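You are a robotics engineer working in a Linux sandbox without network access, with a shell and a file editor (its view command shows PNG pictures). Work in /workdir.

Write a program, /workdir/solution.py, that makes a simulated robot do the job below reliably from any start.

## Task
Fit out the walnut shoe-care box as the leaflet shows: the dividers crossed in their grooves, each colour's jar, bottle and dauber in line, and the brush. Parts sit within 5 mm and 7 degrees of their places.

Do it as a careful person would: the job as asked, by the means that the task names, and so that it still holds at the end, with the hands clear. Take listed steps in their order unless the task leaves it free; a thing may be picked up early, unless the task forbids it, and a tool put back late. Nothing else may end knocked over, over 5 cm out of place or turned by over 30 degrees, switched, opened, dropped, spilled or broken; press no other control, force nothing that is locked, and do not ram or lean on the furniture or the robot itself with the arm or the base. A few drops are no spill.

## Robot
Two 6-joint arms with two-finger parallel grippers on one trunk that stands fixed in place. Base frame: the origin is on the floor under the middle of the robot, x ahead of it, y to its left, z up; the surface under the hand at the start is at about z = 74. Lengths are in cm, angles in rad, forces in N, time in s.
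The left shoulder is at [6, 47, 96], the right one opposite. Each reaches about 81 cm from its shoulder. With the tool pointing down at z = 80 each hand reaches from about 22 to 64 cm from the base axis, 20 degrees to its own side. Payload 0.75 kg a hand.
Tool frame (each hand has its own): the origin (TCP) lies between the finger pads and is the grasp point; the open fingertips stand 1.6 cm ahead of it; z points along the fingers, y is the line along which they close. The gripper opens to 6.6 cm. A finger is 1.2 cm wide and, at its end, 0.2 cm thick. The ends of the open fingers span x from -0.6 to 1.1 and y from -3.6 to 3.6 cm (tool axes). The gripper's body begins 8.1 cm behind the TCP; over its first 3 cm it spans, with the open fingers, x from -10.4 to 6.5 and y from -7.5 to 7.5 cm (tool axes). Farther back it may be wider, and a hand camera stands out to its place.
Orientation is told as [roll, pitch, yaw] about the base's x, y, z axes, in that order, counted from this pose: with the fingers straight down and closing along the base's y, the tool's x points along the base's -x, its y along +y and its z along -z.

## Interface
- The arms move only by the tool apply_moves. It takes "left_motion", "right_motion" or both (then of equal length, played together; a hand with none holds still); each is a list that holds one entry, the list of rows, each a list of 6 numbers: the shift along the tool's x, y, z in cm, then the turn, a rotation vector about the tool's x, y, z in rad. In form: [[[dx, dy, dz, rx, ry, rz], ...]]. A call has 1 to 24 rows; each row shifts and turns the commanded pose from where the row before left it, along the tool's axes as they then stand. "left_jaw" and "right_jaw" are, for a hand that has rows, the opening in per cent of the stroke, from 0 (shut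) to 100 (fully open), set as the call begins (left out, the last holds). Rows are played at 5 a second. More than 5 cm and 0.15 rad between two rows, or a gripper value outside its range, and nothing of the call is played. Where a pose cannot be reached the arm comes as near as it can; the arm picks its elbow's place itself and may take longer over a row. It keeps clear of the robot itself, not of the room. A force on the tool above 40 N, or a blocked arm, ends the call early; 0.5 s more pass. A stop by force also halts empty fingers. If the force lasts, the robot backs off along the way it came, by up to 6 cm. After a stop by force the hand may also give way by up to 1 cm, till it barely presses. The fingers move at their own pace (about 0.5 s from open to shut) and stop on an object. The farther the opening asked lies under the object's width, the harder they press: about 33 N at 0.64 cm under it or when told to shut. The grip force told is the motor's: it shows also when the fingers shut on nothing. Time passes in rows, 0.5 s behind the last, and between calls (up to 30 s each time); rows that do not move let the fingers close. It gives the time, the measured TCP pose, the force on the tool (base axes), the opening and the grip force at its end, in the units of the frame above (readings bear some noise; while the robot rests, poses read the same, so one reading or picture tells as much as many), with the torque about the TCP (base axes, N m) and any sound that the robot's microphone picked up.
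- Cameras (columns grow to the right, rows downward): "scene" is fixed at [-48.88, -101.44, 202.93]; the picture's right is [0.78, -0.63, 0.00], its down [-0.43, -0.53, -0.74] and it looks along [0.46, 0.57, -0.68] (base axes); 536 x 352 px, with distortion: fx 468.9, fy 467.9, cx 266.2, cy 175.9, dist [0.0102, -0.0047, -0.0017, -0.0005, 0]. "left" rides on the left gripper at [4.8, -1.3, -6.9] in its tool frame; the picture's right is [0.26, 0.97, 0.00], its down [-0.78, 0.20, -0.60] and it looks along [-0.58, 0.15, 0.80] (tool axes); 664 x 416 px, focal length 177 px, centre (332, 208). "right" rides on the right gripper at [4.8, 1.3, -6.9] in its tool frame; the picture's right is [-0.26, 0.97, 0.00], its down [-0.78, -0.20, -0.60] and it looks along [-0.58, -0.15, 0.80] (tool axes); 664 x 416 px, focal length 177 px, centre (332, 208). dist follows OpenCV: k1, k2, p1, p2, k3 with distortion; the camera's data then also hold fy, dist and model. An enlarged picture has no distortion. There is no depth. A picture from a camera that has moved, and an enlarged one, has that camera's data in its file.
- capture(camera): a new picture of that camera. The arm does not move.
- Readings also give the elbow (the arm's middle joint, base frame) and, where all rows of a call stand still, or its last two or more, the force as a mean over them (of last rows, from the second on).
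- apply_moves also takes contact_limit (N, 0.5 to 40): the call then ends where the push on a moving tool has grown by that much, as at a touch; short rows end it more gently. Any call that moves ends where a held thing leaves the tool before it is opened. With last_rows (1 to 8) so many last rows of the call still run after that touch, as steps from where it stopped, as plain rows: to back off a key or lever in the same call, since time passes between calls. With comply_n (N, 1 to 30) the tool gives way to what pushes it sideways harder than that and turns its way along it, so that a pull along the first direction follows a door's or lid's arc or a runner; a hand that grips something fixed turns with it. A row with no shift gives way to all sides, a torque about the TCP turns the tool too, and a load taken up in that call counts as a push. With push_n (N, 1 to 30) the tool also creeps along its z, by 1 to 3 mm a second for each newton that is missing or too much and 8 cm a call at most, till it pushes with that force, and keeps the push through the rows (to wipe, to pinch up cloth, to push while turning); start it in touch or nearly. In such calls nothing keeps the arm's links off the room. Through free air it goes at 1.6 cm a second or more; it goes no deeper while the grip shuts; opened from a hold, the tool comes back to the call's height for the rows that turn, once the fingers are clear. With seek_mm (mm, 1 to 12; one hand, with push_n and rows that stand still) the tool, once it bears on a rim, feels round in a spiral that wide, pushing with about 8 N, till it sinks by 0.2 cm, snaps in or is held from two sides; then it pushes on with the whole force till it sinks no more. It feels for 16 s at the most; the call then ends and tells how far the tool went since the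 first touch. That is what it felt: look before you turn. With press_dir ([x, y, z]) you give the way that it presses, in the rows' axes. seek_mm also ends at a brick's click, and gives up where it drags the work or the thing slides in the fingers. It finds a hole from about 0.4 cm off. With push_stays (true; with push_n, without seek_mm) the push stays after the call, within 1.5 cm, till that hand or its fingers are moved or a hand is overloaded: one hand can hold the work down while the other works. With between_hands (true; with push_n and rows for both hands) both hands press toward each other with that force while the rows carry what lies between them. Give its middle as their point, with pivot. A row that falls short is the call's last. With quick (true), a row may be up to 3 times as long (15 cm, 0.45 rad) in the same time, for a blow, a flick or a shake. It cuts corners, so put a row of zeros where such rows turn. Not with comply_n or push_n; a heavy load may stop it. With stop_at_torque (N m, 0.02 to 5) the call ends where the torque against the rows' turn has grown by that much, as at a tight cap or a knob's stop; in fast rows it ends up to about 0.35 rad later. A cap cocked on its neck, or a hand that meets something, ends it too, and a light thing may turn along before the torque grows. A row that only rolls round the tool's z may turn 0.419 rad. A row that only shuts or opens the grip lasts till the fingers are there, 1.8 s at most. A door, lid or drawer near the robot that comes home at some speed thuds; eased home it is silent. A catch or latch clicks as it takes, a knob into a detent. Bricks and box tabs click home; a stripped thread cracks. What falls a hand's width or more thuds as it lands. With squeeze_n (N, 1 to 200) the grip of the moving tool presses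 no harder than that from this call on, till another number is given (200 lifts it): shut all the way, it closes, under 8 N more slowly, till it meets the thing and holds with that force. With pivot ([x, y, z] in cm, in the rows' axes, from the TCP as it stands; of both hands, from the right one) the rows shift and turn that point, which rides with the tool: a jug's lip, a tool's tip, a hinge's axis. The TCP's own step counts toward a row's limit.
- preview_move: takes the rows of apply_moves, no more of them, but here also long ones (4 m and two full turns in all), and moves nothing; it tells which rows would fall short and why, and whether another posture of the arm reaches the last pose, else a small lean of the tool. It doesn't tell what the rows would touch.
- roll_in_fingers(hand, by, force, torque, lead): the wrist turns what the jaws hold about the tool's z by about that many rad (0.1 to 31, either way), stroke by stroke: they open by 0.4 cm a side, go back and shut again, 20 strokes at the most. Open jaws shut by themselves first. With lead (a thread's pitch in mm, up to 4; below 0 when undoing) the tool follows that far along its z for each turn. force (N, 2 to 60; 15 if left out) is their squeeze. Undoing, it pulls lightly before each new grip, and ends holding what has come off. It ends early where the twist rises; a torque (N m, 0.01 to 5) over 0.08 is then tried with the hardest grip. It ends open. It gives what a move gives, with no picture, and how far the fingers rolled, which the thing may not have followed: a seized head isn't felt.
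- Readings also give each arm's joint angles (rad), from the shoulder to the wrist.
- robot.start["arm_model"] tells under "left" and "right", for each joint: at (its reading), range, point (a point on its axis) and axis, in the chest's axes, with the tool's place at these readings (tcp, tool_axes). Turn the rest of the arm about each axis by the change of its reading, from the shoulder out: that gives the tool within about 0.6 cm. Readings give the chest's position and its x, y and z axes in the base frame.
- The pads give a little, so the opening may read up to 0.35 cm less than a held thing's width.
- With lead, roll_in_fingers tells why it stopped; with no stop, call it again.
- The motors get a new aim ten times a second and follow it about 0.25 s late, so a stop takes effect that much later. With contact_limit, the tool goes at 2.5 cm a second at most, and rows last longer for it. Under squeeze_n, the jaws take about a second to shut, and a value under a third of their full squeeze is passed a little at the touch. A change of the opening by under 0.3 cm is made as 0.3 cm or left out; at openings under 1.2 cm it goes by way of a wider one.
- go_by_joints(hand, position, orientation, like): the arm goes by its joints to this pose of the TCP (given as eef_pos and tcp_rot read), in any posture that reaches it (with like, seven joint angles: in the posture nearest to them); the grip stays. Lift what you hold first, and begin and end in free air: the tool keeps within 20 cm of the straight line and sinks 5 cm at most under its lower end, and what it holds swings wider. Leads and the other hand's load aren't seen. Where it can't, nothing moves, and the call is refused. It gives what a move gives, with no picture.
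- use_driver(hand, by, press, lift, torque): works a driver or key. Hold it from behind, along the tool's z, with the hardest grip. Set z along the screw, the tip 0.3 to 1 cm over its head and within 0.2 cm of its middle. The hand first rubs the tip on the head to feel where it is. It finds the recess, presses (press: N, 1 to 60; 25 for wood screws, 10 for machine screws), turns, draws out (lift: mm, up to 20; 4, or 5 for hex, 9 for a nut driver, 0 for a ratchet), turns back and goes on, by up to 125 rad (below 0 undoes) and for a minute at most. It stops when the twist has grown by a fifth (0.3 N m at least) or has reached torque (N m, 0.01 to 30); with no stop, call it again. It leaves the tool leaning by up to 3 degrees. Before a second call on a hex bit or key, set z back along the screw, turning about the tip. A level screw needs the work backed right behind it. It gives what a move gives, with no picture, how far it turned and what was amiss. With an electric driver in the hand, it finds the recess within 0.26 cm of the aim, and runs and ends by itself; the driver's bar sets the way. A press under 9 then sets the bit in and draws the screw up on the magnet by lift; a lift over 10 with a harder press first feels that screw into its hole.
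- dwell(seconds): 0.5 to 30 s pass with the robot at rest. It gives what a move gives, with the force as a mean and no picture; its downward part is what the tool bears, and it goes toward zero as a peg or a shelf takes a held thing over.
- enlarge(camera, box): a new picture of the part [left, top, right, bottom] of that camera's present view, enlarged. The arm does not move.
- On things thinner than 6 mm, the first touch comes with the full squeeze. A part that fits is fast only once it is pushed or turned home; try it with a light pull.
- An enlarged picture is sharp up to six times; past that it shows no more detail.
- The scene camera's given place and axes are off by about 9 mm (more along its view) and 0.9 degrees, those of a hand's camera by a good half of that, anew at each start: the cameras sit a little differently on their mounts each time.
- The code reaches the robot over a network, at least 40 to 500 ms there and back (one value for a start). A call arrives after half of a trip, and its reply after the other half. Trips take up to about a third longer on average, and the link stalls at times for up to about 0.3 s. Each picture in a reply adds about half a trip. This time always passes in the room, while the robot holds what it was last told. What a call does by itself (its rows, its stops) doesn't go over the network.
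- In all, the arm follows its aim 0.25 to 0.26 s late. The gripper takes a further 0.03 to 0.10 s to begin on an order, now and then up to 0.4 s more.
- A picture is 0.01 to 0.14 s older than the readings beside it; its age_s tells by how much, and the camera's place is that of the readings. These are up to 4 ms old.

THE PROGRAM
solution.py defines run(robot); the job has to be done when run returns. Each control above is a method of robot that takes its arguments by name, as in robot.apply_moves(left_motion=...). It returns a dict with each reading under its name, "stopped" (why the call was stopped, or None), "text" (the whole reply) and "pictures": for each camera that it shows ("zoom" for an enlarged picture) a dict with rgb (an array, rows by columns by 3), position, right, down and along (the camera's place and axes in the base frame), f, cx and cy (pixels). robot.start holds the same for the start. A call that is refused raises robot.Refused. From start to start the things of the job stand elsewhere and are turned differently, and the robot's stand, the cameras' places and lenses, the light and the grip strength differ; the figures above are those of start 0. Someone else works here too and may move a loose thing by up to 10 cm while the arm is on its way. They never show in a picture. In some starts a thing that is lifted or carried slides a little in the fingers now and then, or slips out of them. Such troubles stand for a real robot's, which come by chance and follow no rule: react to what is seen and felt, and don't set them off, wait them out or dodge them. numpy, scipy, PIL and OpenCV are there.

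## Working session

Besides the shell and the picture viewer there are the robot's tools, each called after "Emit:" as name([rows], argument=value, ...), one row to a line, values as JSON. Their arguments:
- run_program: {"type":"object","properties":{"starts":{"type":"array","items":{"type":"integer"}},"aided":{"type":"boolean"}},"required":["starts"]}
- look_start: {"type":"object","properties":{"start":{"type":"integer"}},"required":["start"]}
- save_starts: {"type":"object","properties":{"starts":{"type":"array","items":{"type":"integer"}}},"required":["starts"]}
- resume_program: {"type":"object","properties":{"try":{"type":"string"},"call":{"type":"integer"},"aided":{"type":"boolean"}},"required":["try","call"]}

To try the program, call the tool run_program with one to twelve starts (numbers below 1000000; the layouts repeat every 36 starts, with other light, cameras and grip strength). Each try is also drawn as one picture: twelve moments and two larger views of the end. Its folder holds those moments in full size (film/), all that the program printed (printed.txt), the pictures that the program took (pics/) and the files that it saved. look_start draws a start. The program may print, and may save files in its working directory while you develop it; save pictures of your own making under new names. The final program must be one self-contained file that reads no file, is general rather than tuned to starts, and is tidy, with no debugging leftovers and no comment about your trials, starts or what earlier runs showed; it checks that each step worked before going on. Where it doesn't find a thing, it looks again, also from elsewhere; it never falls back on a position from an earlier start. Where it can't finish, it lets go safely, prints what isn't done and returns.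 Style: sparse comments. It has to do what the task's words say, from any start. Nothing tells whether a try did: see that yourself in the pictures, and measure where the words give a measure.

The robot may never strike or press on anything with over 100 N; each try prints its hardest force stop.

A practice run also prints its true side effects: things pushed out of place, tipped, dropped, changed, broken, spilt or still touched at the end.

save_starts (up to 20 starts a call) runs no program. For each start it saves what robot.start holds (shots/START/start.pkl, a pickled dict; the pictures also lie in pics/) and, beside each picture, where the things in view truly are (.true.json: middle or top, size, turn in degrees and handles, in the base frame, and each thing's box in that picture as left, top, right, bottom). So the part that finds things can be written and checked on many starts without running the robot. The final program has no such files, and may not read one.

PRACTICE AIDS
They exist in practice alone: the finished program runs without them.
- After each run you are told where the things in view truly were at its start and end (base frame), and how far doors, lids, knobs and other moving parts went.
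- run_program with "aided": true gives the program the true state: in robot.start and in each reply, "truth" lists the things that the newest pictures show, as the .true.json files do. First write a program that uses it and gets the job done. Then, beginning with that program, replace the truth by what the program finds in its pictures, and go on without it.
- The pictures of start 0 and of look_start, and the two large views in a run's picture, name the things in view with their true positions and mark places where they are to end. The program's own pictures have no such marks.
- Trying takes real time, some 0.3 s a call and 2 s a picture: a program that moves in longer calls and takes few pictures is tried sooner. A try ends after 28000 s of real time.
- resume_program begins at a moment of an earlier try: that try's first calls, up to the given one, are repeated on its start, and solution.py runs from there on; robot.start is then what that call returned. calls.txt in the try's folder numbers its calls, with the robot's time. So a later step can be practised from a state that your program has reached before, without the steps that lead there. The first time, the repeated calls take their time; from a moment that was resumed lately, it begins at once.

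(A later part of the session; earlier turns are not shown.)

View /workdir/view/a.png

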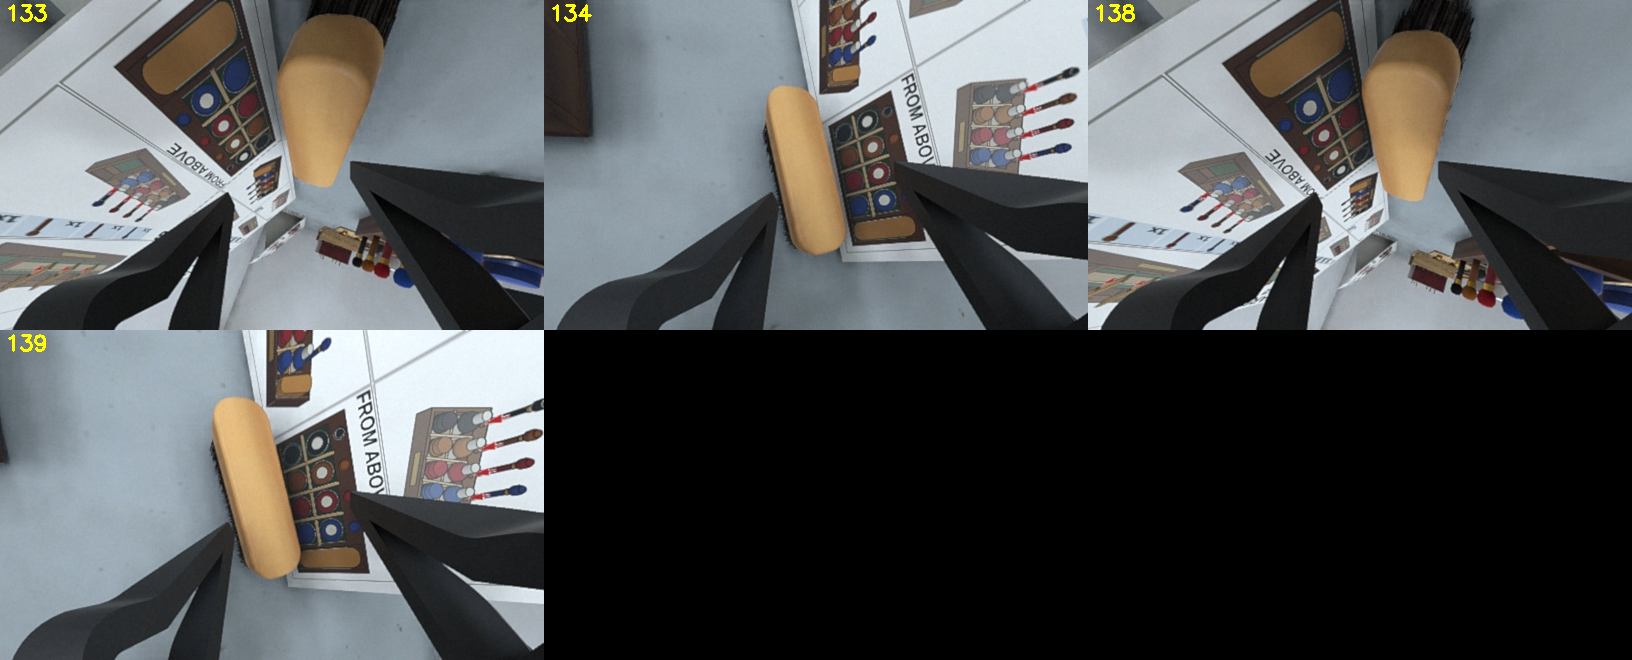

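```bash
cd /workdir && cat src/b_shapes.py | sed -n 1,260p; sed -n 470,515p runs/071_start2461/log.txt
```

```text
# ---------------------------------------------------------------- shapes

COLOURS = ("black", "brown", "red", "blue")
MATERIALS = ("walnut", "felt", "pine", "beech", "white", "finger") + COLOURS + tuple(c + " labelled" for c in COLOURS)


class Shape:
    """Sampled edges for the fitting, and blocks and cylinders for hiding and for clearance."""

    def __init__(self):
        self.rows, self.cones = [], []
        self.blocks, self.cylinders = [], []
        self.table = None

    def bounds(self):
        solids = self.blocks + [((-r, -r, z0), (r, r, z1)) for r, z0, z1 in self.cylinders]
        return np.array([np.min(solids, (0, 1)), np.max(solids, (0, 1))])

    def centre(self):
        return self.bounds.mean(0)

    def extent(self):
        return self.bounds[1] - self.centre

    def edge(self, P, Q, na, nb, material, step=0.35, concave=False):
        P, Q, na, nb = np.array(P, float), np.array(Q, float), unit(na), unit(nb)
        n = max(1, round(np.linalg.norm(Q - P) / step))
        sign = 1 if concave else -1
        sa, sb = sign * unit(nb - na * (na @ nb)), sign * unit(na - nb * (na @ nb))
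        for t in (np.arange(n) + 0.5) / n:
            self.rows.append(np.r_[P + t * (Q - P), na, nb, sa, sb, MATERIALS.index(material)])

    def rim(self, outline, level, normal, material, axes=np.eye(3), step=0.35):
        """Edges between a flat face and its walls; the solid lies left of the outline."""
        for P, Q in zip(outline, outline[1:] + outline[:1]):
            out = np.array([Q[1] - P[1], P[0] - Q[0], 0])
            self.edge(axes @ (*P, level), axes @ (*Q, level), axes @ (0, 0, normal), axes @ out, material, step)

    def corners(self, outline, lo, hi, material, axes=np.eye(3), step=0.35):
        for O, P, Q in zip(outline[-1:] + outline[:-1], outline, outline[1:] + outline[:1]):
            na, nb = np.array([P[1] - O[1], O[0] - P[0], 0]), np.array([Q[1] - P[1], P[0] - Q[0], 0])
            if np.cross(na, nb)[2] > 0:
                self.edge(axes @ (*P, lo), axes @ (*P, hi), axes @ na, axes @ nb, material, step)

    def lathe(self, profile, materials):
        """A turned body from (radius, height) points, listed from the foot to the top."""
        flat = [unit([z1 - z0, r0 - r1]) for (r0, z0), (r1, z1) in zip(profile, profile[1:])]
        for i, material in enumerate(materials):
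            (r0, z0), (r1, z1) = profile[i:i + 2]
            if material is None:
                continue
            if abs(z1 - z0) > 0.25:
                self.cones.append((r0, z0, r1, z1, MATERIALS.index(material)))
            if i and flat[i - 1][0] * flat[i][1] - flat[i - 1][1] * flat[i][0] > 0.1:
                for a in np.linspace(0, 2 * np.pi, int(12 + 14 * r0), endpoint=False):
                    e = np.array([math.cos(a), math.sin(a), 0])
                    na, nb = (e * n[0] + UP * n[1] for n in flat[i - 1:i + 1])
                    self.edge(e * r0 + UP * z0, e * r0 + UP * z0, na, nb, material)

    def edges(self, eye, up):
        """Points, tangents, inward directions and materials of the edges that show from the eye."""
        if self.table is None:
            self.table = np.array(self.rows)
        X, na, nb, sa, sb = (self.table[:, i:i + 3] for i in range(0, 15, 3))
        sight = unit(eye - X)
        fa, fb = (na * sight).sum(1) > 0.02, (nb * sight).sum(1) > 0.02
        lit = (na - nb) @ up
        use_a = fa & (~fb | (lit > 0.55))
        use_b = fb & (~fa | (lit < -0.55))
        keep = use_a | use_b
        inward = np.where(use_a[:, None], sa, sb)
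        parts = [np.c_[X, unit(np.cross(na, nb)), inward, self.table[:, 15]][keep]]
        reach, facing = max(math.hypot(eye[0], eye[1]), 1e-6), heading(eye)
        for r0, z0, r1, z1, material in self.cones:
            slope = (r1 - r0) / (z1 - z0)
            cos = (r0 + slope * (eye[2] - z0)) / reach
            if abs(cos) >= 1:
                continue
            n = max(2, round((z1 - z0) / 0.25))
            z = z0 + (z1 - z0) * (np.arange(n) + 0.5) / n
            for a in (facing + math.acos(cos), facing - math.acos(cos)):
                e = np.array([math.cos(a), math.sin(a), 0])
                rest = np.tile(np.r_[unit(e * slope + UP), -e, material], (n, 1))
                parts.append(np.c_[np.outer(r0 + slope * (z - z0), e) + np.outer(z, UP), rest])
        E = np.concatenate(parts)
        return E[~self.hides(E[:, :3], eye, -0.03)]

    def hides(self, X, eye, grow=0.0):
        d = eye - X
        d = np.where(np.abs(d) < 1e-9, 1e-9, d)
        hidden = np.zeros(len(X), bool)
        for lo, hi in self.blocks:
            t0, t1 = (np.subtract(lo, grow) - X) / d, (np.add(hi, grow) - X) / d
            near, far = np.minimum(t0, t1).max(1), np.maximum(t0, t1).min(1)
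            hidden |= (near < far) & (far > 0) & (near < 1)
        for r, z0, z1 in self.cylinders:
            a, b = (d[:, :2] ** 2).sum(1), (d[:, :2] * X[:, :2]).sum(1)
            root = np.sqrt(np.maximum(b * b - a * ((X[:, :2] ** 2).sum(1) - (r + grow) ** 2), 0))
            t0, t1 = (z0 - grow - X[:, 2]) / d[:, 2], (z1 + grow - X[:, 2]) / d[:, 2]
            near = np.maximum((-b - root) / a, np.minimum(t0, t1))
            far = np.minimum((-b + root) / a, np.maximum(t0, t1))
            hidden |= (near < far) & (far > 0) & (near < 1)
        return hidden

    def distance(self, X):
        best = np.full(X.shape[:-1], 99.0)
        for lo, hi in self.blocks:
            d = np.maximum(np.subtract(lo, X), X - hi)
            best = np.minimum(best, np.linalg.norm(np.maximum(d, 0), axis=-1) + np.minimum(d.max(-1), 0))
        if self.cylinders:
            radius = np.hypot(X[..., 0], X[..., 1])
            for r, z0, z1 in self.cylinders:
                a, b = radius - r, np.maximum(z0 - X[..., 2], X[..., 2] - z1)
                best = np.minimum(best, np.hypot(np.maximum(a, 0), np.maximum(b, 0)) + np.minimum(np.maximum(a, b), 0))
        return best


def rectangle(x0, x1, y0, y1):
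    return [(x0, y0), (x1, y0), (x1, y1), (x0, y1)]


# The box's frame: x towards the rail with the holes, y away from the brush bay, z from the table.
RIM, FLOOR = 4.4, 1.0
COLUMNS = (11.45, 5.65, -0.15, -5.95)
GROOVES = (8.55, 2.75, -3.05)
CROSS = (-1.1, 2.75)
JAR_ROW, BOTTLE_ROW, HOLE_ROW, BAY = -4.0, 1.8, 6.2, -11.85


def box_shape():
    s = Shape()
    outer, bay = rectangle(-7.6, 7.6, -15.05, 15.05), rectangle(-7.0, 7.0, -14.25, -9.45)
    g, x = 0.36, CROSS[0]
    well = [(-6.6, -8.55), (x - g, -8.55), (x - g, -8.95), (x + g, -8.95), (x + g, -8.55), (4.4, -8.55)]
    for y in GROOVES[::-1]:
        well += [(4.4, y - g), (4.8, y - g), (4.8, y + g), (4.4, y + g)]
    well += [(4.4, 14.05), (x + g, 14.05), (x + g, 14.45), (x - g, 14.45), (x - g, 14.05), (-6.6, 14.05)]
    for y in GROOVES:
        well += [(-6.6, y + g), (-7.0, y + g), (-7.0, y - g), (-6.6, y - g)]
    holes = [[(HOLE_ROW + 0.66 * math.cos(a), y - 0.66 * math.sin(a)) for a in np.arange(16) * np.pi / 8] for y in COLUMNS]
    for outline in [outer, well[::-1], bay[::-1]] + holes:
        s.rim(outline, RIM, 1, "walnut", step=0.3)
    s.corners(outer, 1.0, RIM, "walnut")
    for outline in (rectangle(-6.6, 4.4, -8.55, 14.05), rectangle(-7.0, 4.4, -14.25, -9.45)):
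        for P, Q in zip(outline, outline[1:] + outline[:1]):
            s.edge((*P, 1.06), (*Q, 1.06), UP, (P[1] - Q[1], Q[0] - P[0], 0), "felt", 0.4, concave=True)
    s.blocks = [((-7.6, -15.05, 0), (7.6, 15.05, FLOOR)), ((-7.6, -15.05, 0), (7.6, -14.25, RIM)),
                ((-7.6, -15.05, 0), (-7.0, 15.05, RIM)), ((7.0, -15.05, 0), (7.6, 15.05, RIM)),
                ((-7.0, 14.45, 0), (7.0, 15.05, RIM)), ((-7.0, -9.45, 0), (7.0, -8.95, RIM)),
                ((4.8, -9.0, 0), (7.0, 14.5, RIM))]
    for y in COLUMNS:
        s.blocks += [((-7.0, y - 2.54, 0), (-6.6, y + 2.54, RIM)), ((4.4, y - 2.54, 0), (4.8, y + 2.54, RIM))]
    for x in (JAR_ROW, BOTTLE_ROW):
        s.blocks += [((x - 2.54, 14.05, 0), (x + 2.54, 14.45, RIM)), ((x - 2.54, -8.95, 0), (x + 2.54, -8.55, RIM))]
    return s


def divider_shape(long):
    s = Shape()
    half = 11.65 if long else 5.85
    outline = [(-half, 0)]
    if not long:
        outline += [(-0.36, 0), (-0.36, 1.75), (0.36, 1.75), (0.36, 0)]
    outline += [(half, 0), (half, 3.4)]
    if long:
        for x in (5.8, 0, -5.8):
            outline += [(x + 0.36, 3.4), (x + 0.36, 1.65), (x - 0.36, 1.65), (x - 0.36, 3.4)]
    outline += [(-half, 3.4)]
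    axes = np.array([[1.0, 0, 0], [0, 0, -1], [0, 1, 0]])
    s.rim(outline, 0.3, 1, "pine", axes, 0.25)
    s.rim(outline, -0.3, -1, "pine", axes, 0.25)
    s.corners(outline, -0.3, 0.3, "pine", axes, 0.1)
    if long:
        s.blocks = [((-half, -0.3, 0), (half, 0.3, 1.65))]
        s.blocks += [((a, -0.3, 0), (b, 0.3, 3.4)) for a, b in ((-half, -6.16), (-5.44, -0.36), (0.36, 5.44), (6.16, half))]
    else:
        s.blocks = [((-half, -0.3, 1.75), (half, 0.3, 3.4)), ((-half, -0.3, 0), (-0.36, 0.3, 3.4)), ((0.36, -0.3, 0), (half, 0.3, 3.4))]
    return s


def jar_shape(colour):
    s = Shape()
    s.lathe([(0, 0), (2.1, 0), (2.3, 0.25), (2.3, 3.35), (2.05, 3.7), (2.05, 5.3), (0, 5.3)],
            [colour + " labelled"] * 3 + [colour] * 3)
    s.cylinders = [(2.28, 0.2, 3.35), (2.04, 0, 5.3)]
    return s


def bottle_shape(colour):
    s = Shape()
    s.lathe([(0, 0), (2.05, 0), (2.25, 0.25), (2.25, 5.0), (1.75, 5.85), (1.15, 6.35), (1.15, 8.4), (0, 8.4)],
            [colour + " labelled"] * 3 + [colour] * 2 + ["white"] * 2)
    s.cylinders = [(2.23, 0.2, 5.0), (1.73, 0, 5.85), (1.14, 0, 8.4)]
    return s


def dauber_shape(colour):
    s = Shape()
    s.lathe([(0, 0), (0.55, 0), (0.55, 7.3), (0.62, 8.1), (1.08, 8.9), (1.08, 9.7), (0.7, 10.4), (0, 10.4)],
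            [colour, colour, None, colour, colour, colour, colour])
    s.cylinders = [(0.54, 0, 10.4), (1.06, 8.9, 9.7), (0.69, 8.3, 10.4)]
    return s


def brush_shape():
    s = Shape()
    outline = [(cx + 1.4 * math.cos(a), cy + 1.4 * math.sin(a))
               for k, (cx, cy) in enumerate(((5.0, 0.55), (-5.0, 0.55), (-5.0, -0.55), (5.0, -0.55)))
               for a in (k + np.arange(4) / 3) * np.pi / 2]
    s.rim(outline, 4.9, 1, "beech")
    s.rim(outline, 3.1, -1, "beech")
    s.corners(outline, 3.1, 4.9, "beech")
    s.blocks = [((-5.0, -1.94, 3.1), (5.0, 1.94, 4.9)), ((-6.38, -0.55, 3.1), (6.38, 0.55, 4.9)), ((-5.9, -1.5, 0), (5.9, 1.5, 4.9))]
    return s


# The fingers' middle lies beside the TCP by PAD along the tool's x; their ends are TIP ahead of it.
PAD, TIP = 0.25, 1.6


def finger_shape(side, opening):
    s = Shape()
    ring = [[np.array([PAD + x, side * (opening / 2 + y), TIP - d]) for x, y in
             ((0.5 + 0.227 * d, 0.02 + 0.088 * d), (0.5 + 0.227 * d, 0.1 + 0.389 * d),
              (-0.5 - 0.326 * d, 0.1 + 0.389 * d), (-0.5 - 0.326 * d, 0.02 + 0.088 * d))] for d in (0, 3)]
    normals = [unit(side * np.cross(ring[1][i] - ring[0][i], ring[0][(i + 1) % 4] - ring[0][i])) for i in range(4)]
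    for i in range(4):
        s.edge(ring[0][i], ring[1][i], normals[i - 1], normals[i], "finger", 0.15)
        s.edge(ring[0][i], ring[0][(i + 1) % 4], normals[i], UP, "finger", 0.06)
    return s


def finger_hull(side, opening):
    points = [(PAD + sx * w, side * (opening / 2 + y), z) for sx in (-1, 1)
              for w, ys, z in ((0.6, (-0.07, 0.2), TIP + 0.08), (2.3, (0.3, 2.75), -3.5), (2.5, (0.3, 3.3), -5.0)) for y in ys]
    return np.array(points + [(1.0, side * (opening / 2 + 9), -6.0), (-3.0, side * (opening / 2 + 0.3), -8.0)])


def gripper_shape():
    s = Shape()
    s.blocks = [((-10.4, -7.5, -28), (6.8, 7.5, -6)), ((-2.3, -5, -6), (2.6, 5, -2)), ((-1.4, -2.8, -2), (1.7, 2.8, TIP))]
    return s


def gripper_balls(side, opening):
    """Rows of x, y, z and radius in the tool's frame."""
    balls = [(4.9, -1.3 * side, -7.9, 1.9), (3.5, -1.0 * side, -10.0, 1.6), (-5, 0, -10.8, 2.8), (-8, 0, -10.8, 2.8),
             (0, 0, -9.6, 2.6), (0, 0, -14, 4), (0, 0, -19, 4), (-5, 0, -15, 3)]
    for sign in (1, -1):
        balls += [(0, sign * (opening / 2 + 2.6), -6, 2.3), (0, sign * 5.2, -9.6, 2.6)]
        for d in (0.05, 0.8, 1.7, 2.8, 4.0, 5.2):
            r = 0.05 + 0.15 * d
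            for x in np.linspace(r - 0.5 - 0.326 * d, 0.5 + 0.227 * d - r, 2 if d < 1 else 3):
                balls.append((PAD + x, sign * (opening / 2 + 0.06 + 0.239 * d), TIP - d, r))
    return np.array(balls)
   [call 597 picture 131]
   box fit 0.69 0.64 255 [-0.098 -0.02   0.045  0.001  0.002  0.001]
   [call 600 picture 132]
   box fit 0.65 0.58 328 [-0.018 -0.008 -0.008  0.004  0.001  0.002]
  inspect black dauber 0.79 [0.137 0.006]
  inspect brown dauber 0.69 [0.134 0.007]
  inspect red dauber 0.71 [0.162 0.003]
  inspect blue dauber 0.68 [0.139 0.001]
  pick brush right lean 40 cost 32.7  spare
   [call 604 picture 133]
   box fit 0.53 0.51 82 [-0.032 -0.011  0.005  0.     0.001  0.001]
  confirm brush right score 0.53 off [ 0.01  0.11  0.    0.    0.   -0.01]
   down [-0.063  0.047 -0.008  0.004 -0.001  0.005]
   opening 4.71 [-0.17  -0.083 -0.299 -0.006 -0.001  0.007]
Recovering: the fingers missed the brush.
MISHAP the fingers missed the brush opening 4.71 [ 66.7 -12.   79. ]
  pick brush right lean -40 cost 33.1  spare
   [call 614 picture 134]
   box fit 0.62 0.61 41 [ 0.019  0.032  0.011  0.001 -0.     0.   ]
  confirm brush right score 0.52 off [ 0.74  0.35 -0.05  0.    0.    0.02]
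   down [-0.025  0.     0.19   0.    -0.006 -0.001]
   opening 4.83 [-0.102 -0.149 -0.162 -0.01  -0.007  0.002]
Recovering: the fingers missed the brush.
MISHAP the fingers missed the brush opening 4.83 [ 67.6 -11.9  78.5]
   [call 626 picture 135]
   box fit 0.63 0.63 95 [ 0.115  0.005 -0.008 -0.    -0.002 -0.001]
   [call 628 picture 136]
   [call 631 picture 137]
   box fit 0.63 0.5 216 [ 0.126  0.04  -0.075  0.001 -0.002 -0.004]
   find brush 28 1.73 0 [67.92 -8.63 76.47  0.    0.    1.  ]
  pick brush right lean 32 cost 38.1  spare
   [call 633 picture 138]
   box fit 0.52 0.48 87 [-0.035  0.014  0.059  0.002  0.001  0.001]
  confirm brush right score 0.44 off [-0.01  0.01  0.06  0.    0.    0.  ]
   down [ 0.085 -0.041 -0.077  0.002 -0.002 -0.001]
   opening 4.71 [-0.044 -0.165 -0.319 -0.009  0.003  0.001]
Recovering: the fingers missed the brush.
MISHAP the fingers missed the brush opening 4.71 [ 67.7 -11.2  79.1]
  pick brush right lean -32 cost 38.1  spare
   [call 643 picture 139]
  confirm brush right score 0.55 off [ 0.5   0.25 -0.06  0.    0.    0.02]
   down [-0.019  0.037 -0.14  -0.003  0.006  0.003]
   opening 4.9 [ 0.078  0.033 -0.066 -0.01  -0.002  0.008]
Recovering: the fingers missed the brush.
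MISHAP the fingers missed the brush opening 4.9 [ 68.3 -11.6  78.5]
   [call 655 picture 140]
```

```bash
cd /workdir && cat src/g_plan.py
```

```text
# ---------------------------------------------------------------- planning

LIFT, STAGE = 4.4, 9.0  # how far a part is raised after a pick, and from how far a hand comes to take one over
HANDOVER, LAST_RESORT = 12.0, 25.0  # costs; the last resort is a grasp in which the gripper may graze something
SPREAD = 5.8  # fingertips this far apart miss a divider's slots


class Seat:
    """A place for a part, in the box's frame if it lies in the box."""

    def __init__(self, kind, T, boxed=True):
        self.kind, self.T, self.boxed = kind, T, boxed

    def offset(self, T):
        """How far a part's middle lies from its place, and by what angle it is turned out of it."""
        D = inv(self.T) @ T
        angle = math.atan2(np.linalg.norm(D[:2, 2]), D[2, 2])
        if not self.kind.round:
            angle = math.hypot(angle, math.atan2(D[1, 0], abs(D[0, 0])))
        return np.linalg.norm(carry(D, self.kind.middle) - self.kind.middle), angle

    def holds(self, T):
        shift, angle = self.offset(T)
        return shift < (0.42 if self.kind in JARS else 0.37 if self.kind.size[1] > 3 else 0.32) and angle < 0.1


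STEPS = [[Seat(LONG, planar(*CROSS, FLOOR, np.pi / 2))],
         [Seat(SHORT, planar(CROSS[0], y, FLOOR, 0)) for y in GROOVES],
         [Seat(kind, pose((JAR_ROW, y, FLOOR))) for kind, y in zip(JARS, COLUMNS)],
         [Seat(kind, pose((BOTTLE_ROW, y, FLOOR))) for kind, y in zip(BOTTLES, COLUMNS)],
         [Seat(kind, pose((HOLE_ROW, y, FLOOR))) for kind, y in zip(DAUBERS, COLUMNS)],
         [Seat(BRUSH, pose((0, BAY, FLOOR)))]]


class Leg:
    """One pick and one placing: the arm, its grasp in the part's frame, and the part's turns at both ends. Or a drag along a route."""

    def __init__(self, cost=np.inf, part=None, seat=None, arm=None, grips=None, grasp=None, turns=None, route=None):
        self.cost, self.part, self.seat, self.arm, self.grips, self.grasp, self.turns = cost, part, seat, arm, grips, grasp, turns
        self.route, self.relay = route, False


def cheapest(legs):
    return min(legs, key=lambda leg: leg.cost, default=Leg())


def routes(cells, passable):
    """The shortest ways from the middle of a grid to its passable cells, as lists of their numbers, the nearest first."""
    numbers = {cells[k]: k for k in np.flatnonzero(passable)}
    found = [[numbers.pop((0, 0))]] if (0, 0) in numbers else []
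    for route in found:
        i, j = cells[route[-1]]
        found += [route + [numbers.pop((i + a, j + b))] for a, b in grid((0, 1, -1), (0, 1, -1)) if (i + a, j + b) in numbers]
    return found


class Planner:
    """Chooses arms and grasps. A part gets to its seat at once, by way of a station, or from hand to hand."""

    def __init__(self, bench):
        self.bench, self.known = bench, {}
        self.failures, self.misses = [], collections.Counter()

    def costs(self, arm, part, T, grips, grasp=None, more=()):
        """The cost of holding the part at T, for each of its turns and grasps."""
        tools = T @ part.kind.turns[:, None] @ (grips.poses if grasp is None else grasp)
        cost = 0.7 * arm.strain(tools) + 0.3 * arm.strain(shifted(tools, LIFT * UP)) + 1.5 * (1 + tools[..., 2, 2])
        cost[(np.abs(tools[..., 2, 1]) > grips.slant) | (tools[..., 2, 2] > -0.4 + 0.2 * (grasp is not None))] = np.inf
        fair = np.isfinite(cost)
        if fair.any():
            balls = gripper_balls(arm.side, grips.gape)
            body = balls[:, 3] > 1.5
            balls[~body, 3] *= 1 if grips is part.kind.grips else 0.5
            fingers, depth = self.bench.room(tools[fair], balls[~body], part, more)
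            rest, deeper = self.bench.room(tools[fair], balls[body], part, more)
            cost[fair] += 8 * np.maximum(0.5 - fingers, 0) ** 2 + 2 * np.maximum(1.5 - rest, 0) ** 2 + 0.15 * np.maximum(depth, deeper)
            cost[fair] += np.where((fingers < -0.15) | (rest < -0.5), np.inf, LAST_RESORT * (rest < 0.1))
            for hand, tool in self.failures:
                if hand == arm.hand:
                    cost[fair] += 1.5 * np.exp(-((tools[fair] - tool) ** 2 * (20, 20, 20, 1)).sum((1, 2)) / 4)
        return cost

    def options(self, arm, part, T):
        key = arm.hand, id(part), T.tobytes()
            self.known[key] = self.costs(arm, part, T, part.kind.grips)

    def leg(self, part, source, seat):
        kind, legs = part.kind, []
        for arm in self.bench.arms:
            pick, place = self.options(arm, part, source), self.options(arm, part, self.bench.where(seat))
            cost = pick.min(0) + place.min(0) + kind.grips.awkward + 3 * self.misses[arm, seat]
            g = cost.argmin()
            legs.append(Leg(cost[g], part, seat, arm, kind.grips, kind.grips.poses[g], kind.turns[[pick[:, g].argmin(), place[:, g].argmin()]]))
        return cheapest(legs)

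    def lift(self, part, T):
        """The leg that takes up a part at T by a spare grasp, for the other hand."""
        kind, legs = part.kind, []
        for arm in self.bench.arms:
            cost, balls = self.costs(arm, part, T, kind.spare) + kind.spare.awkward + HANDOVER, gripper_balls(arm.side, kind.spare.gape)
            free = self.bench.room(T @ kind.turns[:, None] @ kind.spare.poses, balls[balls[:, 3] > 0.4], part)[0]
            cost += 4 * np.maximum(0.8 - free.reshape(cost.shape), 0) * kind.flat
            t, g = np.unravel_index(cost.argmin(), cost.shape)
            legs.append(Leg(cost[t, g], part, None, arm, kind.spare, kind.spare.poses[g], kind.turns[[t]]))
        return cheapest(legs)

    def offer(self, part, T, seat):
        """The leg that takes up a part at T by a plain grasp, leaning aside so that the other hand can take it over."""
        grips, legs = part.kind.grips, []
        aside = np.abs(carry(grips.poses, [(0, 0, -10)])[:, 0, 0])
        later = 2 * HANDOVER + min(self.options(arm, part, self.bench.where(seat)).min() for arm in self.bench.arms)
        for arm in self.bench.arms:
            cost = self.options(arm, part, T) + grips.awkward + np.maximum(9 - aside, 0) + later
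            t, g = np.unravel_index(cost.argmin(), cost.shape)
            legs.append(Leg(cost[t, g], part, None, arm, grips, grips.poses[g], part.kind.turns[[t]]))
        return cheapest(legs)

    def press(self, arm, part, T):
        """The tool's poses that put both fingertips on a lying divider at each of the places T, and their costs."""
        bench, balls = self.bench, gripper_balls(arm.side, SPREAD)
        spots = carry(T, [part.kind.middle])[:, 0] + 0.4 * UP
        ways = grid(heading(T[0, :3, 0]) + np.array([-np.pi / 2, np.pi / 2]), np.arange(-0.4, 0.7, 0.2))
        tools = np.array([tool_pose((0, 0, 0), *way) @ pose((-PAD, 0, -TIP)) for way in ways])
        tools = np.array([shifted(tools, spot) for spot in spots])
        free = bench.room(shifted(tools, UP), balls[balls[:, 3] > 0.4], part)[0].reshape(len(T), -1)
        return tools, arm.strain(tools) + 2 * (1 + tools[..., 2, 2]) + np.where(free < 0.1, np.inf, 2 * np.maximum(1 - free, 0))

    def leeway(self, part, rack, moves):
        """Tells for each move of a lying part, the middle one being none, if it does no harm, and how hemmed in it leaves the part's ends."""
        bench, points = self.bench, carry(self.bench.where(part), part.kind.balls[:, :3])
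        towed = [carry(T, grid(*np.linspace(*rack.bounds, 6).T[:2], [0.8])) for shape, T in bench.racks if shape is rack]
        X, here = carry(moves, np.vstack([points] + towed)), len(moves) // 2
        free = np.array([shape.distance(carry(inv(T), X)) for shape, T in bench.things(part) if shape is not rack])
        risk = bench.ground.height(X.reshape(-1, 3)).reshape(len(X), -1).max(1)
        risk += np.maximum(bench.ground.front - 1 - X[:, :len(points), 0].min(1), 0)
        harmless = (free.min(2) > np.minimum(free[:, [here]].min(2), 0.6) - 0.15).all(0) & (risk <= risk[here])
        ends = np.maximum(free[..., :4].min((0, 2)), free[..., len(points) - 4:len(points)].min((0, 2)))
        return harmless, 2 * np.clip(2.5 - ends, 0, 2.5)

    def drag(self, part):
        """The leg that draws a lying divider to where the fingers get round one of its ends. A rack under it goes along."""
        bench, T = self.bench, self.bench.where(part)
        if not part.kind.flat or part.boxed or abs(T[2, 1]) < 0.5 or not part.drags:
            return None
        cells, rack = grid(range(-16, 17), range(-12, 13)), bench.rack_under(part)
        shifts = carry(planar(0, 0, 0, heading(T[:3, 0])), np.c_[cells, np.zeros(len(cells))])
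        moves, here = np.array([pose(shift) for shift in shifts]), len(cells) // 2
        passable, tight = self.leeway(part, rack, moves)
        least, best = self.lift(part, T).cost + tight[here] * (1 + len(part.vain)) - 4, None
        for arm in bench.arms:
            tools, cost = self.press(arm, part, moves @ T)
            way = (cost[here] + 0.3 * np.median(np.minimum(cost[passable], 10), 0)).argmin()
            for route in routes(cells, passable & np.isfinite(cost[:, way])):
                end = route[-1]
                total = cost[route, way].max() + 0.1 * len(route) + tight[end]
                if len(route) > 2 and tight[end] < 3.5 and total + HANDOVER < least:
                    bench.tow(rack, shifts[end])
                    total += self.lift(part, moves[end] @ T).cost
                    bench.tow(rack, -shifts[end])
                    if total < least:
                        least, best = total, Leg(total, part, arm=arm, route=tools[route, way])
        return best

    def stations(self, part):
        """Free places where the part can wait for another grasp."""
        bench, kind = self.bench, part.kind
        seats = STEPS[4] if kind in DAUBERS else STEPS[2] + STEPS[3] if kind.round else []
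        seats = [s for s in seats if not bench.crowded(part, bench.where(s))]
        if kind in DAUBERS:
            return seats
        yaws = [0] if kind.round else np.arange(6) * np.pi / 6
        spots = np.array([planar(x, y, TABLE, yaw) for x, y, yaw in grid(np.arange(bench.ground.front, 60, 3.0), np.arange(-27, 28, 3.0), yaws)])
        spots = spots[bench.ground.bears(spots, kind.balls) & (bench.room(shifted(spots, 2 * UP), kind.balls, part)[0] > 1.5)]
        reach = np.max([np.linalg.norm(spots[:, :3, 3] - arm.links.shoulder, axis=1) for arm in bench.arms], 0)
        return seats + [Seat(kind, T, False) for T in spots[np.argsort(reach, kind="stable")][:8 if kind.round else 30]]

    def by_way_of(self, part, station, goals):
        """What it costs to stop at a station, and to go on from there."""
        toll = 2.5 if part.kind in JARS + BOTTLES else 4.0
        return toll + cheapest(self.leg(part, self.bench.where(station), seat) for seat in goals).cost

    def plan(self, part, seat, direct=True):
        """The first leg of the easiest way to the seat."""
        source = self.bench.where(part)
        best = self.leg(part, source, seat) if direct else Leg()
        for station in self.stations(part) if best.cost > 4 else ():
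            first = self.leg(part, source, station)
            if station is not seat and first.cost + 2.5 < best.cost:
                first.cost, first.relay = first.cost + self.by_way_of(part, station, [seat]), True
                best = cheapest([best, first])
        if direct and best.cost > HANDOVER:
            return cheapest([best, self.offer(part, source, seat), self.drag(part) or self.lift(part, source)])
        return best

    def onward(self, arm, seat):
        """The leg that takes the held part, as it sits in the fingers, to a seat."""
        part, grasp = arm.held
        cost = self.costs(arm, part, self.bench.where(seat), arm.grips, grasp)[:, 0] + 3 * self.misses[arm, seat]
        return Leg(cost.min(), part, seat, arm, arm.grips, grasp, part.kind.turns[[0, cost.argmin()]])

    def meeting_poses(self, giver):
        """Poses of the held part between the arms and over the table, with what they cost the giver."""
        bench, (part, grasp) = self.bench, giver.held
        angles = grid(-giver.side * np.radians(np.arange(0, 121, 20)), np.radians(np.arange(0, 91, 15)), np.radians(np.arange(0, 360, 20)))
        tools = np.array([tool_pose((0, 0, 0), *a) for a in angles])
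        tools = shifted(tools, -carry(tools @ inv(grasp), [part.kind.middle])[:, 0])
        nearest = max(32, bench.ground.front + 4)
        tools = np.concatenate([shifted(tools, point) for point in grid((nearest, nearest + 7), [0], (TABLE + 15, TABLE + 22))])
        cost = giver.strain(tools) + giver.strain(backed(tools, 6)) + np.maximum(0.3 + giver.side * tools[:, 1, 2], 0) * 10
        tools, cost = tools[cost < 3], cost[cost < 3]
        free, depth = bench.room(tools, giver.balls)
        return tools @ inv(grasp), cost + 2 * np.maximum(3 - free, 0) + depth + 0.03 * (tools[:, 2, 3] - TABLE)

    def handover(self, giver, grips, onward):
        """The leg in which the other hand takes the held part in the air, given what each of its grasps costs from then on."""
        bench, (part, grasp), taker = self.bench, giver.held, self.bench.other(giver)
        places, base = self.meeting_poses(giver)
        theirs, mine = gripper_balls(giver.side, giver.opening + 1.2), gripper_balls(taker.side, grips.gape)
        points, legs = carry(np.array([grasp, backed(grasp, 3)]), theirs[:, :3]), []
        for g, turned in grid(np.flatnonzero(np.isfinite(onward)), part.kind.turns[::1 + part.kind.round]):
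            tool = turned @ grips.poses[g]
            own = carry(np.array([backed(tool, d) for d in (0, 2, 5)]), mine[:, :3])
            space = (np.linalg.norm(own[:, :, None, None] - points, axis=-1) - mine[:, 3, None, None] - theirs[:, 3]).min(axis=(0, 2, 3))
            tight = 3 * np.maximum(np.where(mine[:, 3] > 1.5, 2.5, 1.2) - space, 0).max() ** 2
            if space.min() > 0.4 and len(places):
                tools = places @ tool
                cost = base + taker.strain(tools) + taker.strain(backed(tools, STAGE)) + np.maximum(0.3 + taker.side * tools[:, 1, 2], 0) * 10
                few = np.argsort(cost)[:6]
                free, depth = bench.room(tools[few], mine)
                cost = cost[few] + 2 * np.maximum(3 - free, 0) + depth + onward[g] + grips.awkward[g] + tight
                legs.append(Leg(cost.min(), part, Seat(part.kind, places[few[cost.argmin()]], False), taker, grips, grips.poses[g], [turned]))
        return cheapest(legs)

    def go_on(self, arm, goals, due):
        """The next leg for a held part. Its goals may be taken now only if they are due."""
        self.known, part, taker = {}, arm.held[0], self.bench.other(arm)
        kind, direct = part.kind, goals if due else []
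        stops = [(seat, 0.0) for seat in direct] + [(s, self.by_way_of(part, s, goals)) for s in self.stations(part) if s not in direct]
        best = Leg()
        for seat, later in stops if arm.grips is kind.grips else ():
            leg = self.onward(arm, seat)
            leg.cost, leg.relay = leg.cost + min(later, 40), seat not in direct
            best = cheapest([best, leg])
        if best.cost > 25 and stops:
            onward = np.min([self.options(taker, part, self.bench.where(seat)).min(0) + later for seat, later in stops], 0)
            best = cheapest([best, self.handover(arm, kind.grips, onward + HANDOVER)])
        return best if best.cost < 60 else self.handover(arm, kind.spare, np.where(kind.spare.canted, np.inf, 0))

    def bars(self, seats, part):
        """Tells whether filling the seats would put a loose part out of the hands' reach."""
        bench, grips = self.bench, part.kind.grips
        if part.T is None or part.seat:
            return False
        coming = [(seat.kind.shape, bench.where(seat)) for seat in seats]
        now, later = (np.min([self.costs(arm, part, bench.where(part), grips, more=more) + grips.awkward for arm in bench.arms])
                      for more in ((), coming))
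        return later > now + 2

    def next_leg(self, seats):
        """Among the open seats of a step, those whose parts have to change hands come first."""
        self.known = {}
        brush = self.bench.parts[-1]
        if seats[0].kind in DAUBERS and self.bars(seats, brush):
            leg = self.plan(brush, STEPS[-1][0], direct=False)
            if np.isfinite(leg.cost):
                return leg
        legs = [self.plan(part, seat) for seat in seats for part in self.bench.parts
                if part.kind is seat.kind and part.T is not None and part.seat is None]
        legs = [leg for leg in legs if np.isfinite(leg.cost)]
        waiting = [leg for leg in legs if leg.part.boxed]
        relays = [leg for leg in legs if leg.relay]
        if seats[0].kind is SHORT or not legs:
            return min(waiting or legs, key=lambda leg: leg.cost, default=None)
        return max(waiting or relays or legs, key=lambda leg: leg.cost)
```

```bash
cd /workdir && grep -n "class Grips" -A95 src/e_world.py; grep -n "def skew" -A6 src/*.py
```

```text
38:class Grips:
39-    """Grasps that close on one width, as tool poses in the part's frame, and how awkward each is.
40-
41-    A way is x and z of the spot, the tool's cant about x, its lean, and how far its tips pass the spot.
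42-    Square tells how much it matters that the pads meet the faces squarely."""
43-
44-    def __init__(self, shape, width, ways, steepest=np.pi, slack=1.7, slant=0.25, square=1.0):
45-        ways = np.array(ways)
46-        poses = np.array([pose((x, 0, z), turn([cant, 0, 0])) @ tool_pose((0, 0, 0), 0, lean) @ pose((-PAD, 0, past - TIP))
47-                          for x, z, cant, lean, past in ways])
48-        balls = np.vstack([gripper_balls(side, width) for side in (1, -1)])
49-        clear = (shape.distance(carry(poses, balls[:, :3])) - 1.25 * balls[:, 3])[:, balls[:, 3] > 0.4].min(1) > -0.2
50-        x, _, cant, lean, self.past = ways[clear].T
51-        skew = np.abs(np.sin(2 * cant))
52-        self.width, self.gape, self.poses, self.canted = width, min(OPEN, width + slack), poses[clear], skew > 0.1
53-        self.slant = slant + square * skew.max() / 2
54-        self.awkward = 0.04 * x * x + 0.5 * (lean < -0.1) + 3 * (lean > steepest) + square * (3 * self.canted + 2 * skew)
55-
56-
57-class Kind:
58-    """A sort of part. Probes are (material, weight, points): inside it, or with a weight below 0 beside it.
59-
60-    The probes fit a part that stands, the bulk fits it any way up. The grips seat it; the spare ones only pass it on."""
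61-
62-    def __init__(self, name, shape, probes, bulk, size, grips, spare, base=0.0, rack=None, sure=1.3):
63-        self.name, self.shape, self.probes, self.bulk, self.size = name, shape, probes, bulk, np.array(size)
64-        self.grips, self.spare, self.rack, self.sure = Grips(shape, *grips), Grips(shape, *spare), rack, sure
65-        self.grips.awkward += 10 * (0.7 - self.grips.past)
66-        self.round, self.flat = size[0] == size[1], size[1] < 1
67-        self.middle = np.array([0, 0, size[2] / 2])
68-        r = size[1] / 2
69-        self.balls = np.array([(x, 0, z, r) for x in np.linspace(r - size[0] / 2, size[0] / 2 - r, 1 if self.round else 9)
70-                               for z in np.linspace(r, size[2] - r, 4 if self.round else 2)])
71-        self.turns = np.array([planar(0, 0, 0, a) for a in np.arange(0, 2 * np.pi, np.pi / (12 if self.round else 1))])
72-        tilts = grid([0], (0, 0.5, 1.0, np.pi / 2)) if self.round else grid((0, 0.75, np.pi / 2), (0, -3 / size[0], 3 / size[0]))
73-        self.rests = [Rest(self, 0, 0, base)] + [Rest(self, roll, pitch, height) for roll, pitch in tilts for height in (0, FLOOR, RIM)]
74-
75-
76-LEANS = np.radians(np.r_[-64:-40:4, -40:40:8, 40:65:4])
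77-SIDELONG = np.radians([-120, -105, -90, -75, -60, 60, 75, 90, 105, 120])
78-ACROSS = grid((-np.pi / 2, np.pi / 2), np.radians(np.arange(-40, 41, 10)))
79-BOX, GRIPPER = box_shape(), gripper_shape()
80-BOX_PROBES = [("felt", 0.3, grid((-3.5, -1, 1.5), (-5, 0, 5, 10), [1]) + grid((-4, 0, 4), [-11.9], [1])),
81-              ("walnut", 0.7, grid((-7.1, 5.2, 7.1), np.arange(-8, 15, 3.1), [4]) + grid((-5, -1, 3), (-14.6, -9, 14.6), [4])),
82-              ("walnut", -0.3, grid((-9.5, 9.5), (-10, 0, 10), [4.5]) + grid((-4, 4), (-17, 17), [4.5]))]
83-
84-
85-def divider(long):
86-    half = 11.65 if long else 5.85
87-    xs = [x for x in np.arange(0.7 - half, half - 0.5, (half - 0.7) / (7 if long else 4)) if not long or abs((x + 2.9) % 5.8 - 2.9) > 0.6]
88-    ends = (-half - 1, half + 1)
89-    probes = [("pine top", 1, grid(xs, [0], [3.4])), ("pine top", -0.8, grid(xs, (-0.9, 0.9), [3.4])), ("pine top", -0.2, grid(ends, [0], [3.4]))]
90-    bulk = [("pine", 1, grid(xs, [0], (0.7, 2.7))), ("pine", -0.6, grid(xs, [0], (-0.9, 4.3))), ("pine", -0.3, grid(ends, [0], (0.7, 2.7)))]
91-    grips = 0.6, grid((-8.7, -2.9, 2.9, 8.7) if long else (-2.9, 2.9), [2.75], [0], LEANS, [0.7]), np.pi, 1.7, 0.7
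92-    spots = (-10.8, -9.5, -3.5, 3.5, 9.5, 10.8) if long else (-5.2, -3.5, -1.3, 1.3, 3.5, 5.2)
93-    ways = [(x + np.sign(lean) / 2, 1.7, cant + more, lean, 0.2 + 1.3 * abs(more) - abs(math.tan(lean)) / 2)
94-            for x in spots for more in (0, -0.3, 0.3, -0.58, 0.58) for cant, lean in ACROSS if not more or abs(lean) < 0.2]
95-    spare = 3.4, ways, np.pi, 1.0, 0.72, 0.0
96-    rack = stand((0, 1.2 * half + 2.8, 4.9, 0.8), (-0.6 * half, 2.5, 2.0, 2.0), (0.6 * half, 2.5, 2.0, 2.0))
97-    return Kind("long divider" if long else "short divider", divider_shape(long), probes, bulk, (2 * half, 0.6, 3.4), grips, spare, 0.8, rack, 1.2)
98-
99-
100-def jar(c):
101-    probes = [(c + " top", 0.7, ring(1.5, 5.3) + ring(0.6, 5.3, 3)), (c + " top", -0.7, ring(3, 5.3)), (c, 0.3, ring(1.2, 3.8))]
102-    bulk = [(c, 0.8, ring(1.3, 3.8) + ring(1.3, 4.8)), (c, 0.2, ring(1.3, 0.5)), (c, -0.7, ring(3.3, 4.6) + ring(1, 6.7))]
103-    outstretched = grid([0], [4.95], [0], np.radians(np.arange(46, 63, 2)), [0.4])
104-    grips, spare = (4.1, grid([0], [4.75], [0], LEANS, [0.7]) + outstretched), (4.6, grid([0], [1.3], [0], SIDELONG, [0.7]))
105-    return Kind(c + " jar", jar_shape(c), probes, bulk, (4.6, 4.6, 5.3), grips, spare)
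106-
107-
108-def bottle(c):
109-    probes = [("white top", 0.6, ring(0.7, 8.4)), ("white top", -0.6, ring(1.9, 8.4)), (c, 0.6, ring(1.8, 4.8)), (c, -0.3, ring(3.8, 4))]
110-    bulk = [("white", 0.4, ring(0.5, 7.7)), ("white", -0.3, ring(2.1, 7.7)), (c, 0.7, ring(1.2, 5.0) + ring(1.2, 0.5, 3)), (c, -0.4, ring(3.5, 5))]
111-    grips, spare = (2.3, grid([0], [7.45], [0], LEANS, [0.7])), (4.5, grid([0], [3.0], [0], SIDELONG, [0.7]))
112-    return Kind(c + " bottle", bottle_shape(c), probes, bulk, (4.5, 4.5, 8.4), grips, spare, sure=1.25)
113-
114-
115-def dauber(c):
116-    m, band = c.replace("black", "dark"), ("brass", 0.3, [(0, 0, 7.7)])
117-    probes = [(m, 0.7, ring(0.6, 9.6)), (m, 0.4, grid([0], [0], (4.4, 5.2, 6, 6.8))), band, (m, -1, ring(1.7, 5.2) + ring(2, 9.6))]
118-    bulk = [(m, 0.4, ring(0.5, 9.3)), (m, 0.5, grid([0], [0], np.arange(1, 7))), band, (m, -1, ring(1.6, 2) + ring(1.6, 5) + ring(2.1, 9.3))]
119-    grips, spare = (2.1, grid([0], [9.3], [0], LEANS, [0.7]), 0.66), (1.1, grid([0], (2.2, 5.4), [0], SIDELONG, [0.5]))
120-    return Kind(c + " dauber", dauber_shape(c), probes, bulk, (2.2, 2.2, 10.4), grips, spare, 0.6, stand((0, 4.2, 4.2, 3.0)), 1.1)
121-
122-
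123-def brush():
124-    xs = np.linspace(-5.2, 5.2, 6)
125-    beside = grid((-4, 0, 4), (-2.9, 2.9), [4.8]) + grid((-7.4, 7.4), (-0.8, 0.8), [4.8])
126-    probes = [("beech top", 1, grid(xs, (-1, 1), [4.8])), ("beech top", -0.8, beside)]
127-    bulk = [("beech", 0.7, grid(xs, (-1, 1), [4.1])), ("black", 0.3, grid(xs, [0], [1.4])), ("beech", -0.6, beside + grid(xs, [0], [6.2]))]
128-    spots = -2.5, 0, 2.5
129-    grips = 4.0, grid(spots, [4.25], [0], LEANS, [0.7]) + grid(spots, [3.95], (-0.55, -0.35, 0.35, 0.55), LEANS, [0.7])
130-    spare = 5.0, [(x, 2.5, cant, lean, 0.7) for x in (-3, 3) for cant, lean in ACROSS]
131-    return Kind("brush", brush_shape(), probes, bulk, (12.8, 4.0, 5.0), grips, spare)
132-
133-
src/h_job.py:5:def skew(grasp):
src/h_job.py-6-    """How far the fingers are canted against the faces of a brush or a divider."""
src/h_job.py-7-    return abs(grasp[1, 1] * grasp[2, 1])
src/h_job.py-8-
src/h_job.py-9-
src/h_job.py-10-class Job:
src/h_job.py-11-    def __init__(self, robot):
```

```bash
cd /workdir && for f in runs/0[4-7]*/log.txt; do awk -v f=$f '/pick brush/{p=$0; on=1} on&&/opening/{print f, p, "|", $2; on=0}' $f; done | awk '{print $NF}' | sort -n | uniq -c | tail -40; for f in runs/0[4-7]*/log.txt; do awk -v f=$f '/pick brush/{p=$0; on=1} on&&/opening/{ if ($2>4.15) print f, p, "|", $2; on=0}' $f; done
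```

```text
      1 the
      3 3.89
     11 3.9
     19 3.91
     29 3.92
     12 3.93
      4 3.94
      1 4.45
      2 4.59
      2 4.71
      1 4.78
      1 4.81
      1 4.83
      1 4.9
runs/040_start2137/log.txt   pick brush right score 0.41 off [ 0.01  0.07 -0.07  0.    0.   -0.01] lean 24 cost 13.3 relay  | 4.45
runs/041_start2065/log.txt   pick brush right score 0.45 off [-0.04  0.15  0.05  0.    0.   -0.  ] lean 24 cost 13.3 relay  | 4.78
runs/041_start2065/log.txt   pick brush right score 0.53 off [ 0.37  0.19 -0.1   0.    0.    0.02] lean -24 cost 13.8 relay  | 4.81
runs/041_start2065/log.txt   pick brush right score 0.44 off [0.02 0.   0.09 0.   0.   0.01] lean 32 cost 16.2 relay  | 4.59
runs/042_start2209/log.txt   pick brush right score 0.49 off [ 0.05  0.1  -0.09  0.    0.   -0.01] lean 24 cost 13.3 relay  | 4.59
runs/043_start2221/log.txt   pick brush right score 0.16 off [0.01 0.9  0.02 0.   0.   0.01] lean 0 cost 1.3   | the
runs/071_start2461/log.txt   pick brush right lean 40 cost 32.7  spare | 4.71
runs/071_start2461/log.txt   pick brush right lean -40 cost 33.1  spare | 4.83
runs/071_start2461/log.txt   pick brush right lean 32 cost 38.1  spare | 4.71
runs/071_start2461/log.txt   pick brush right lean -32 cost 38.1  spare | 4.9
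```

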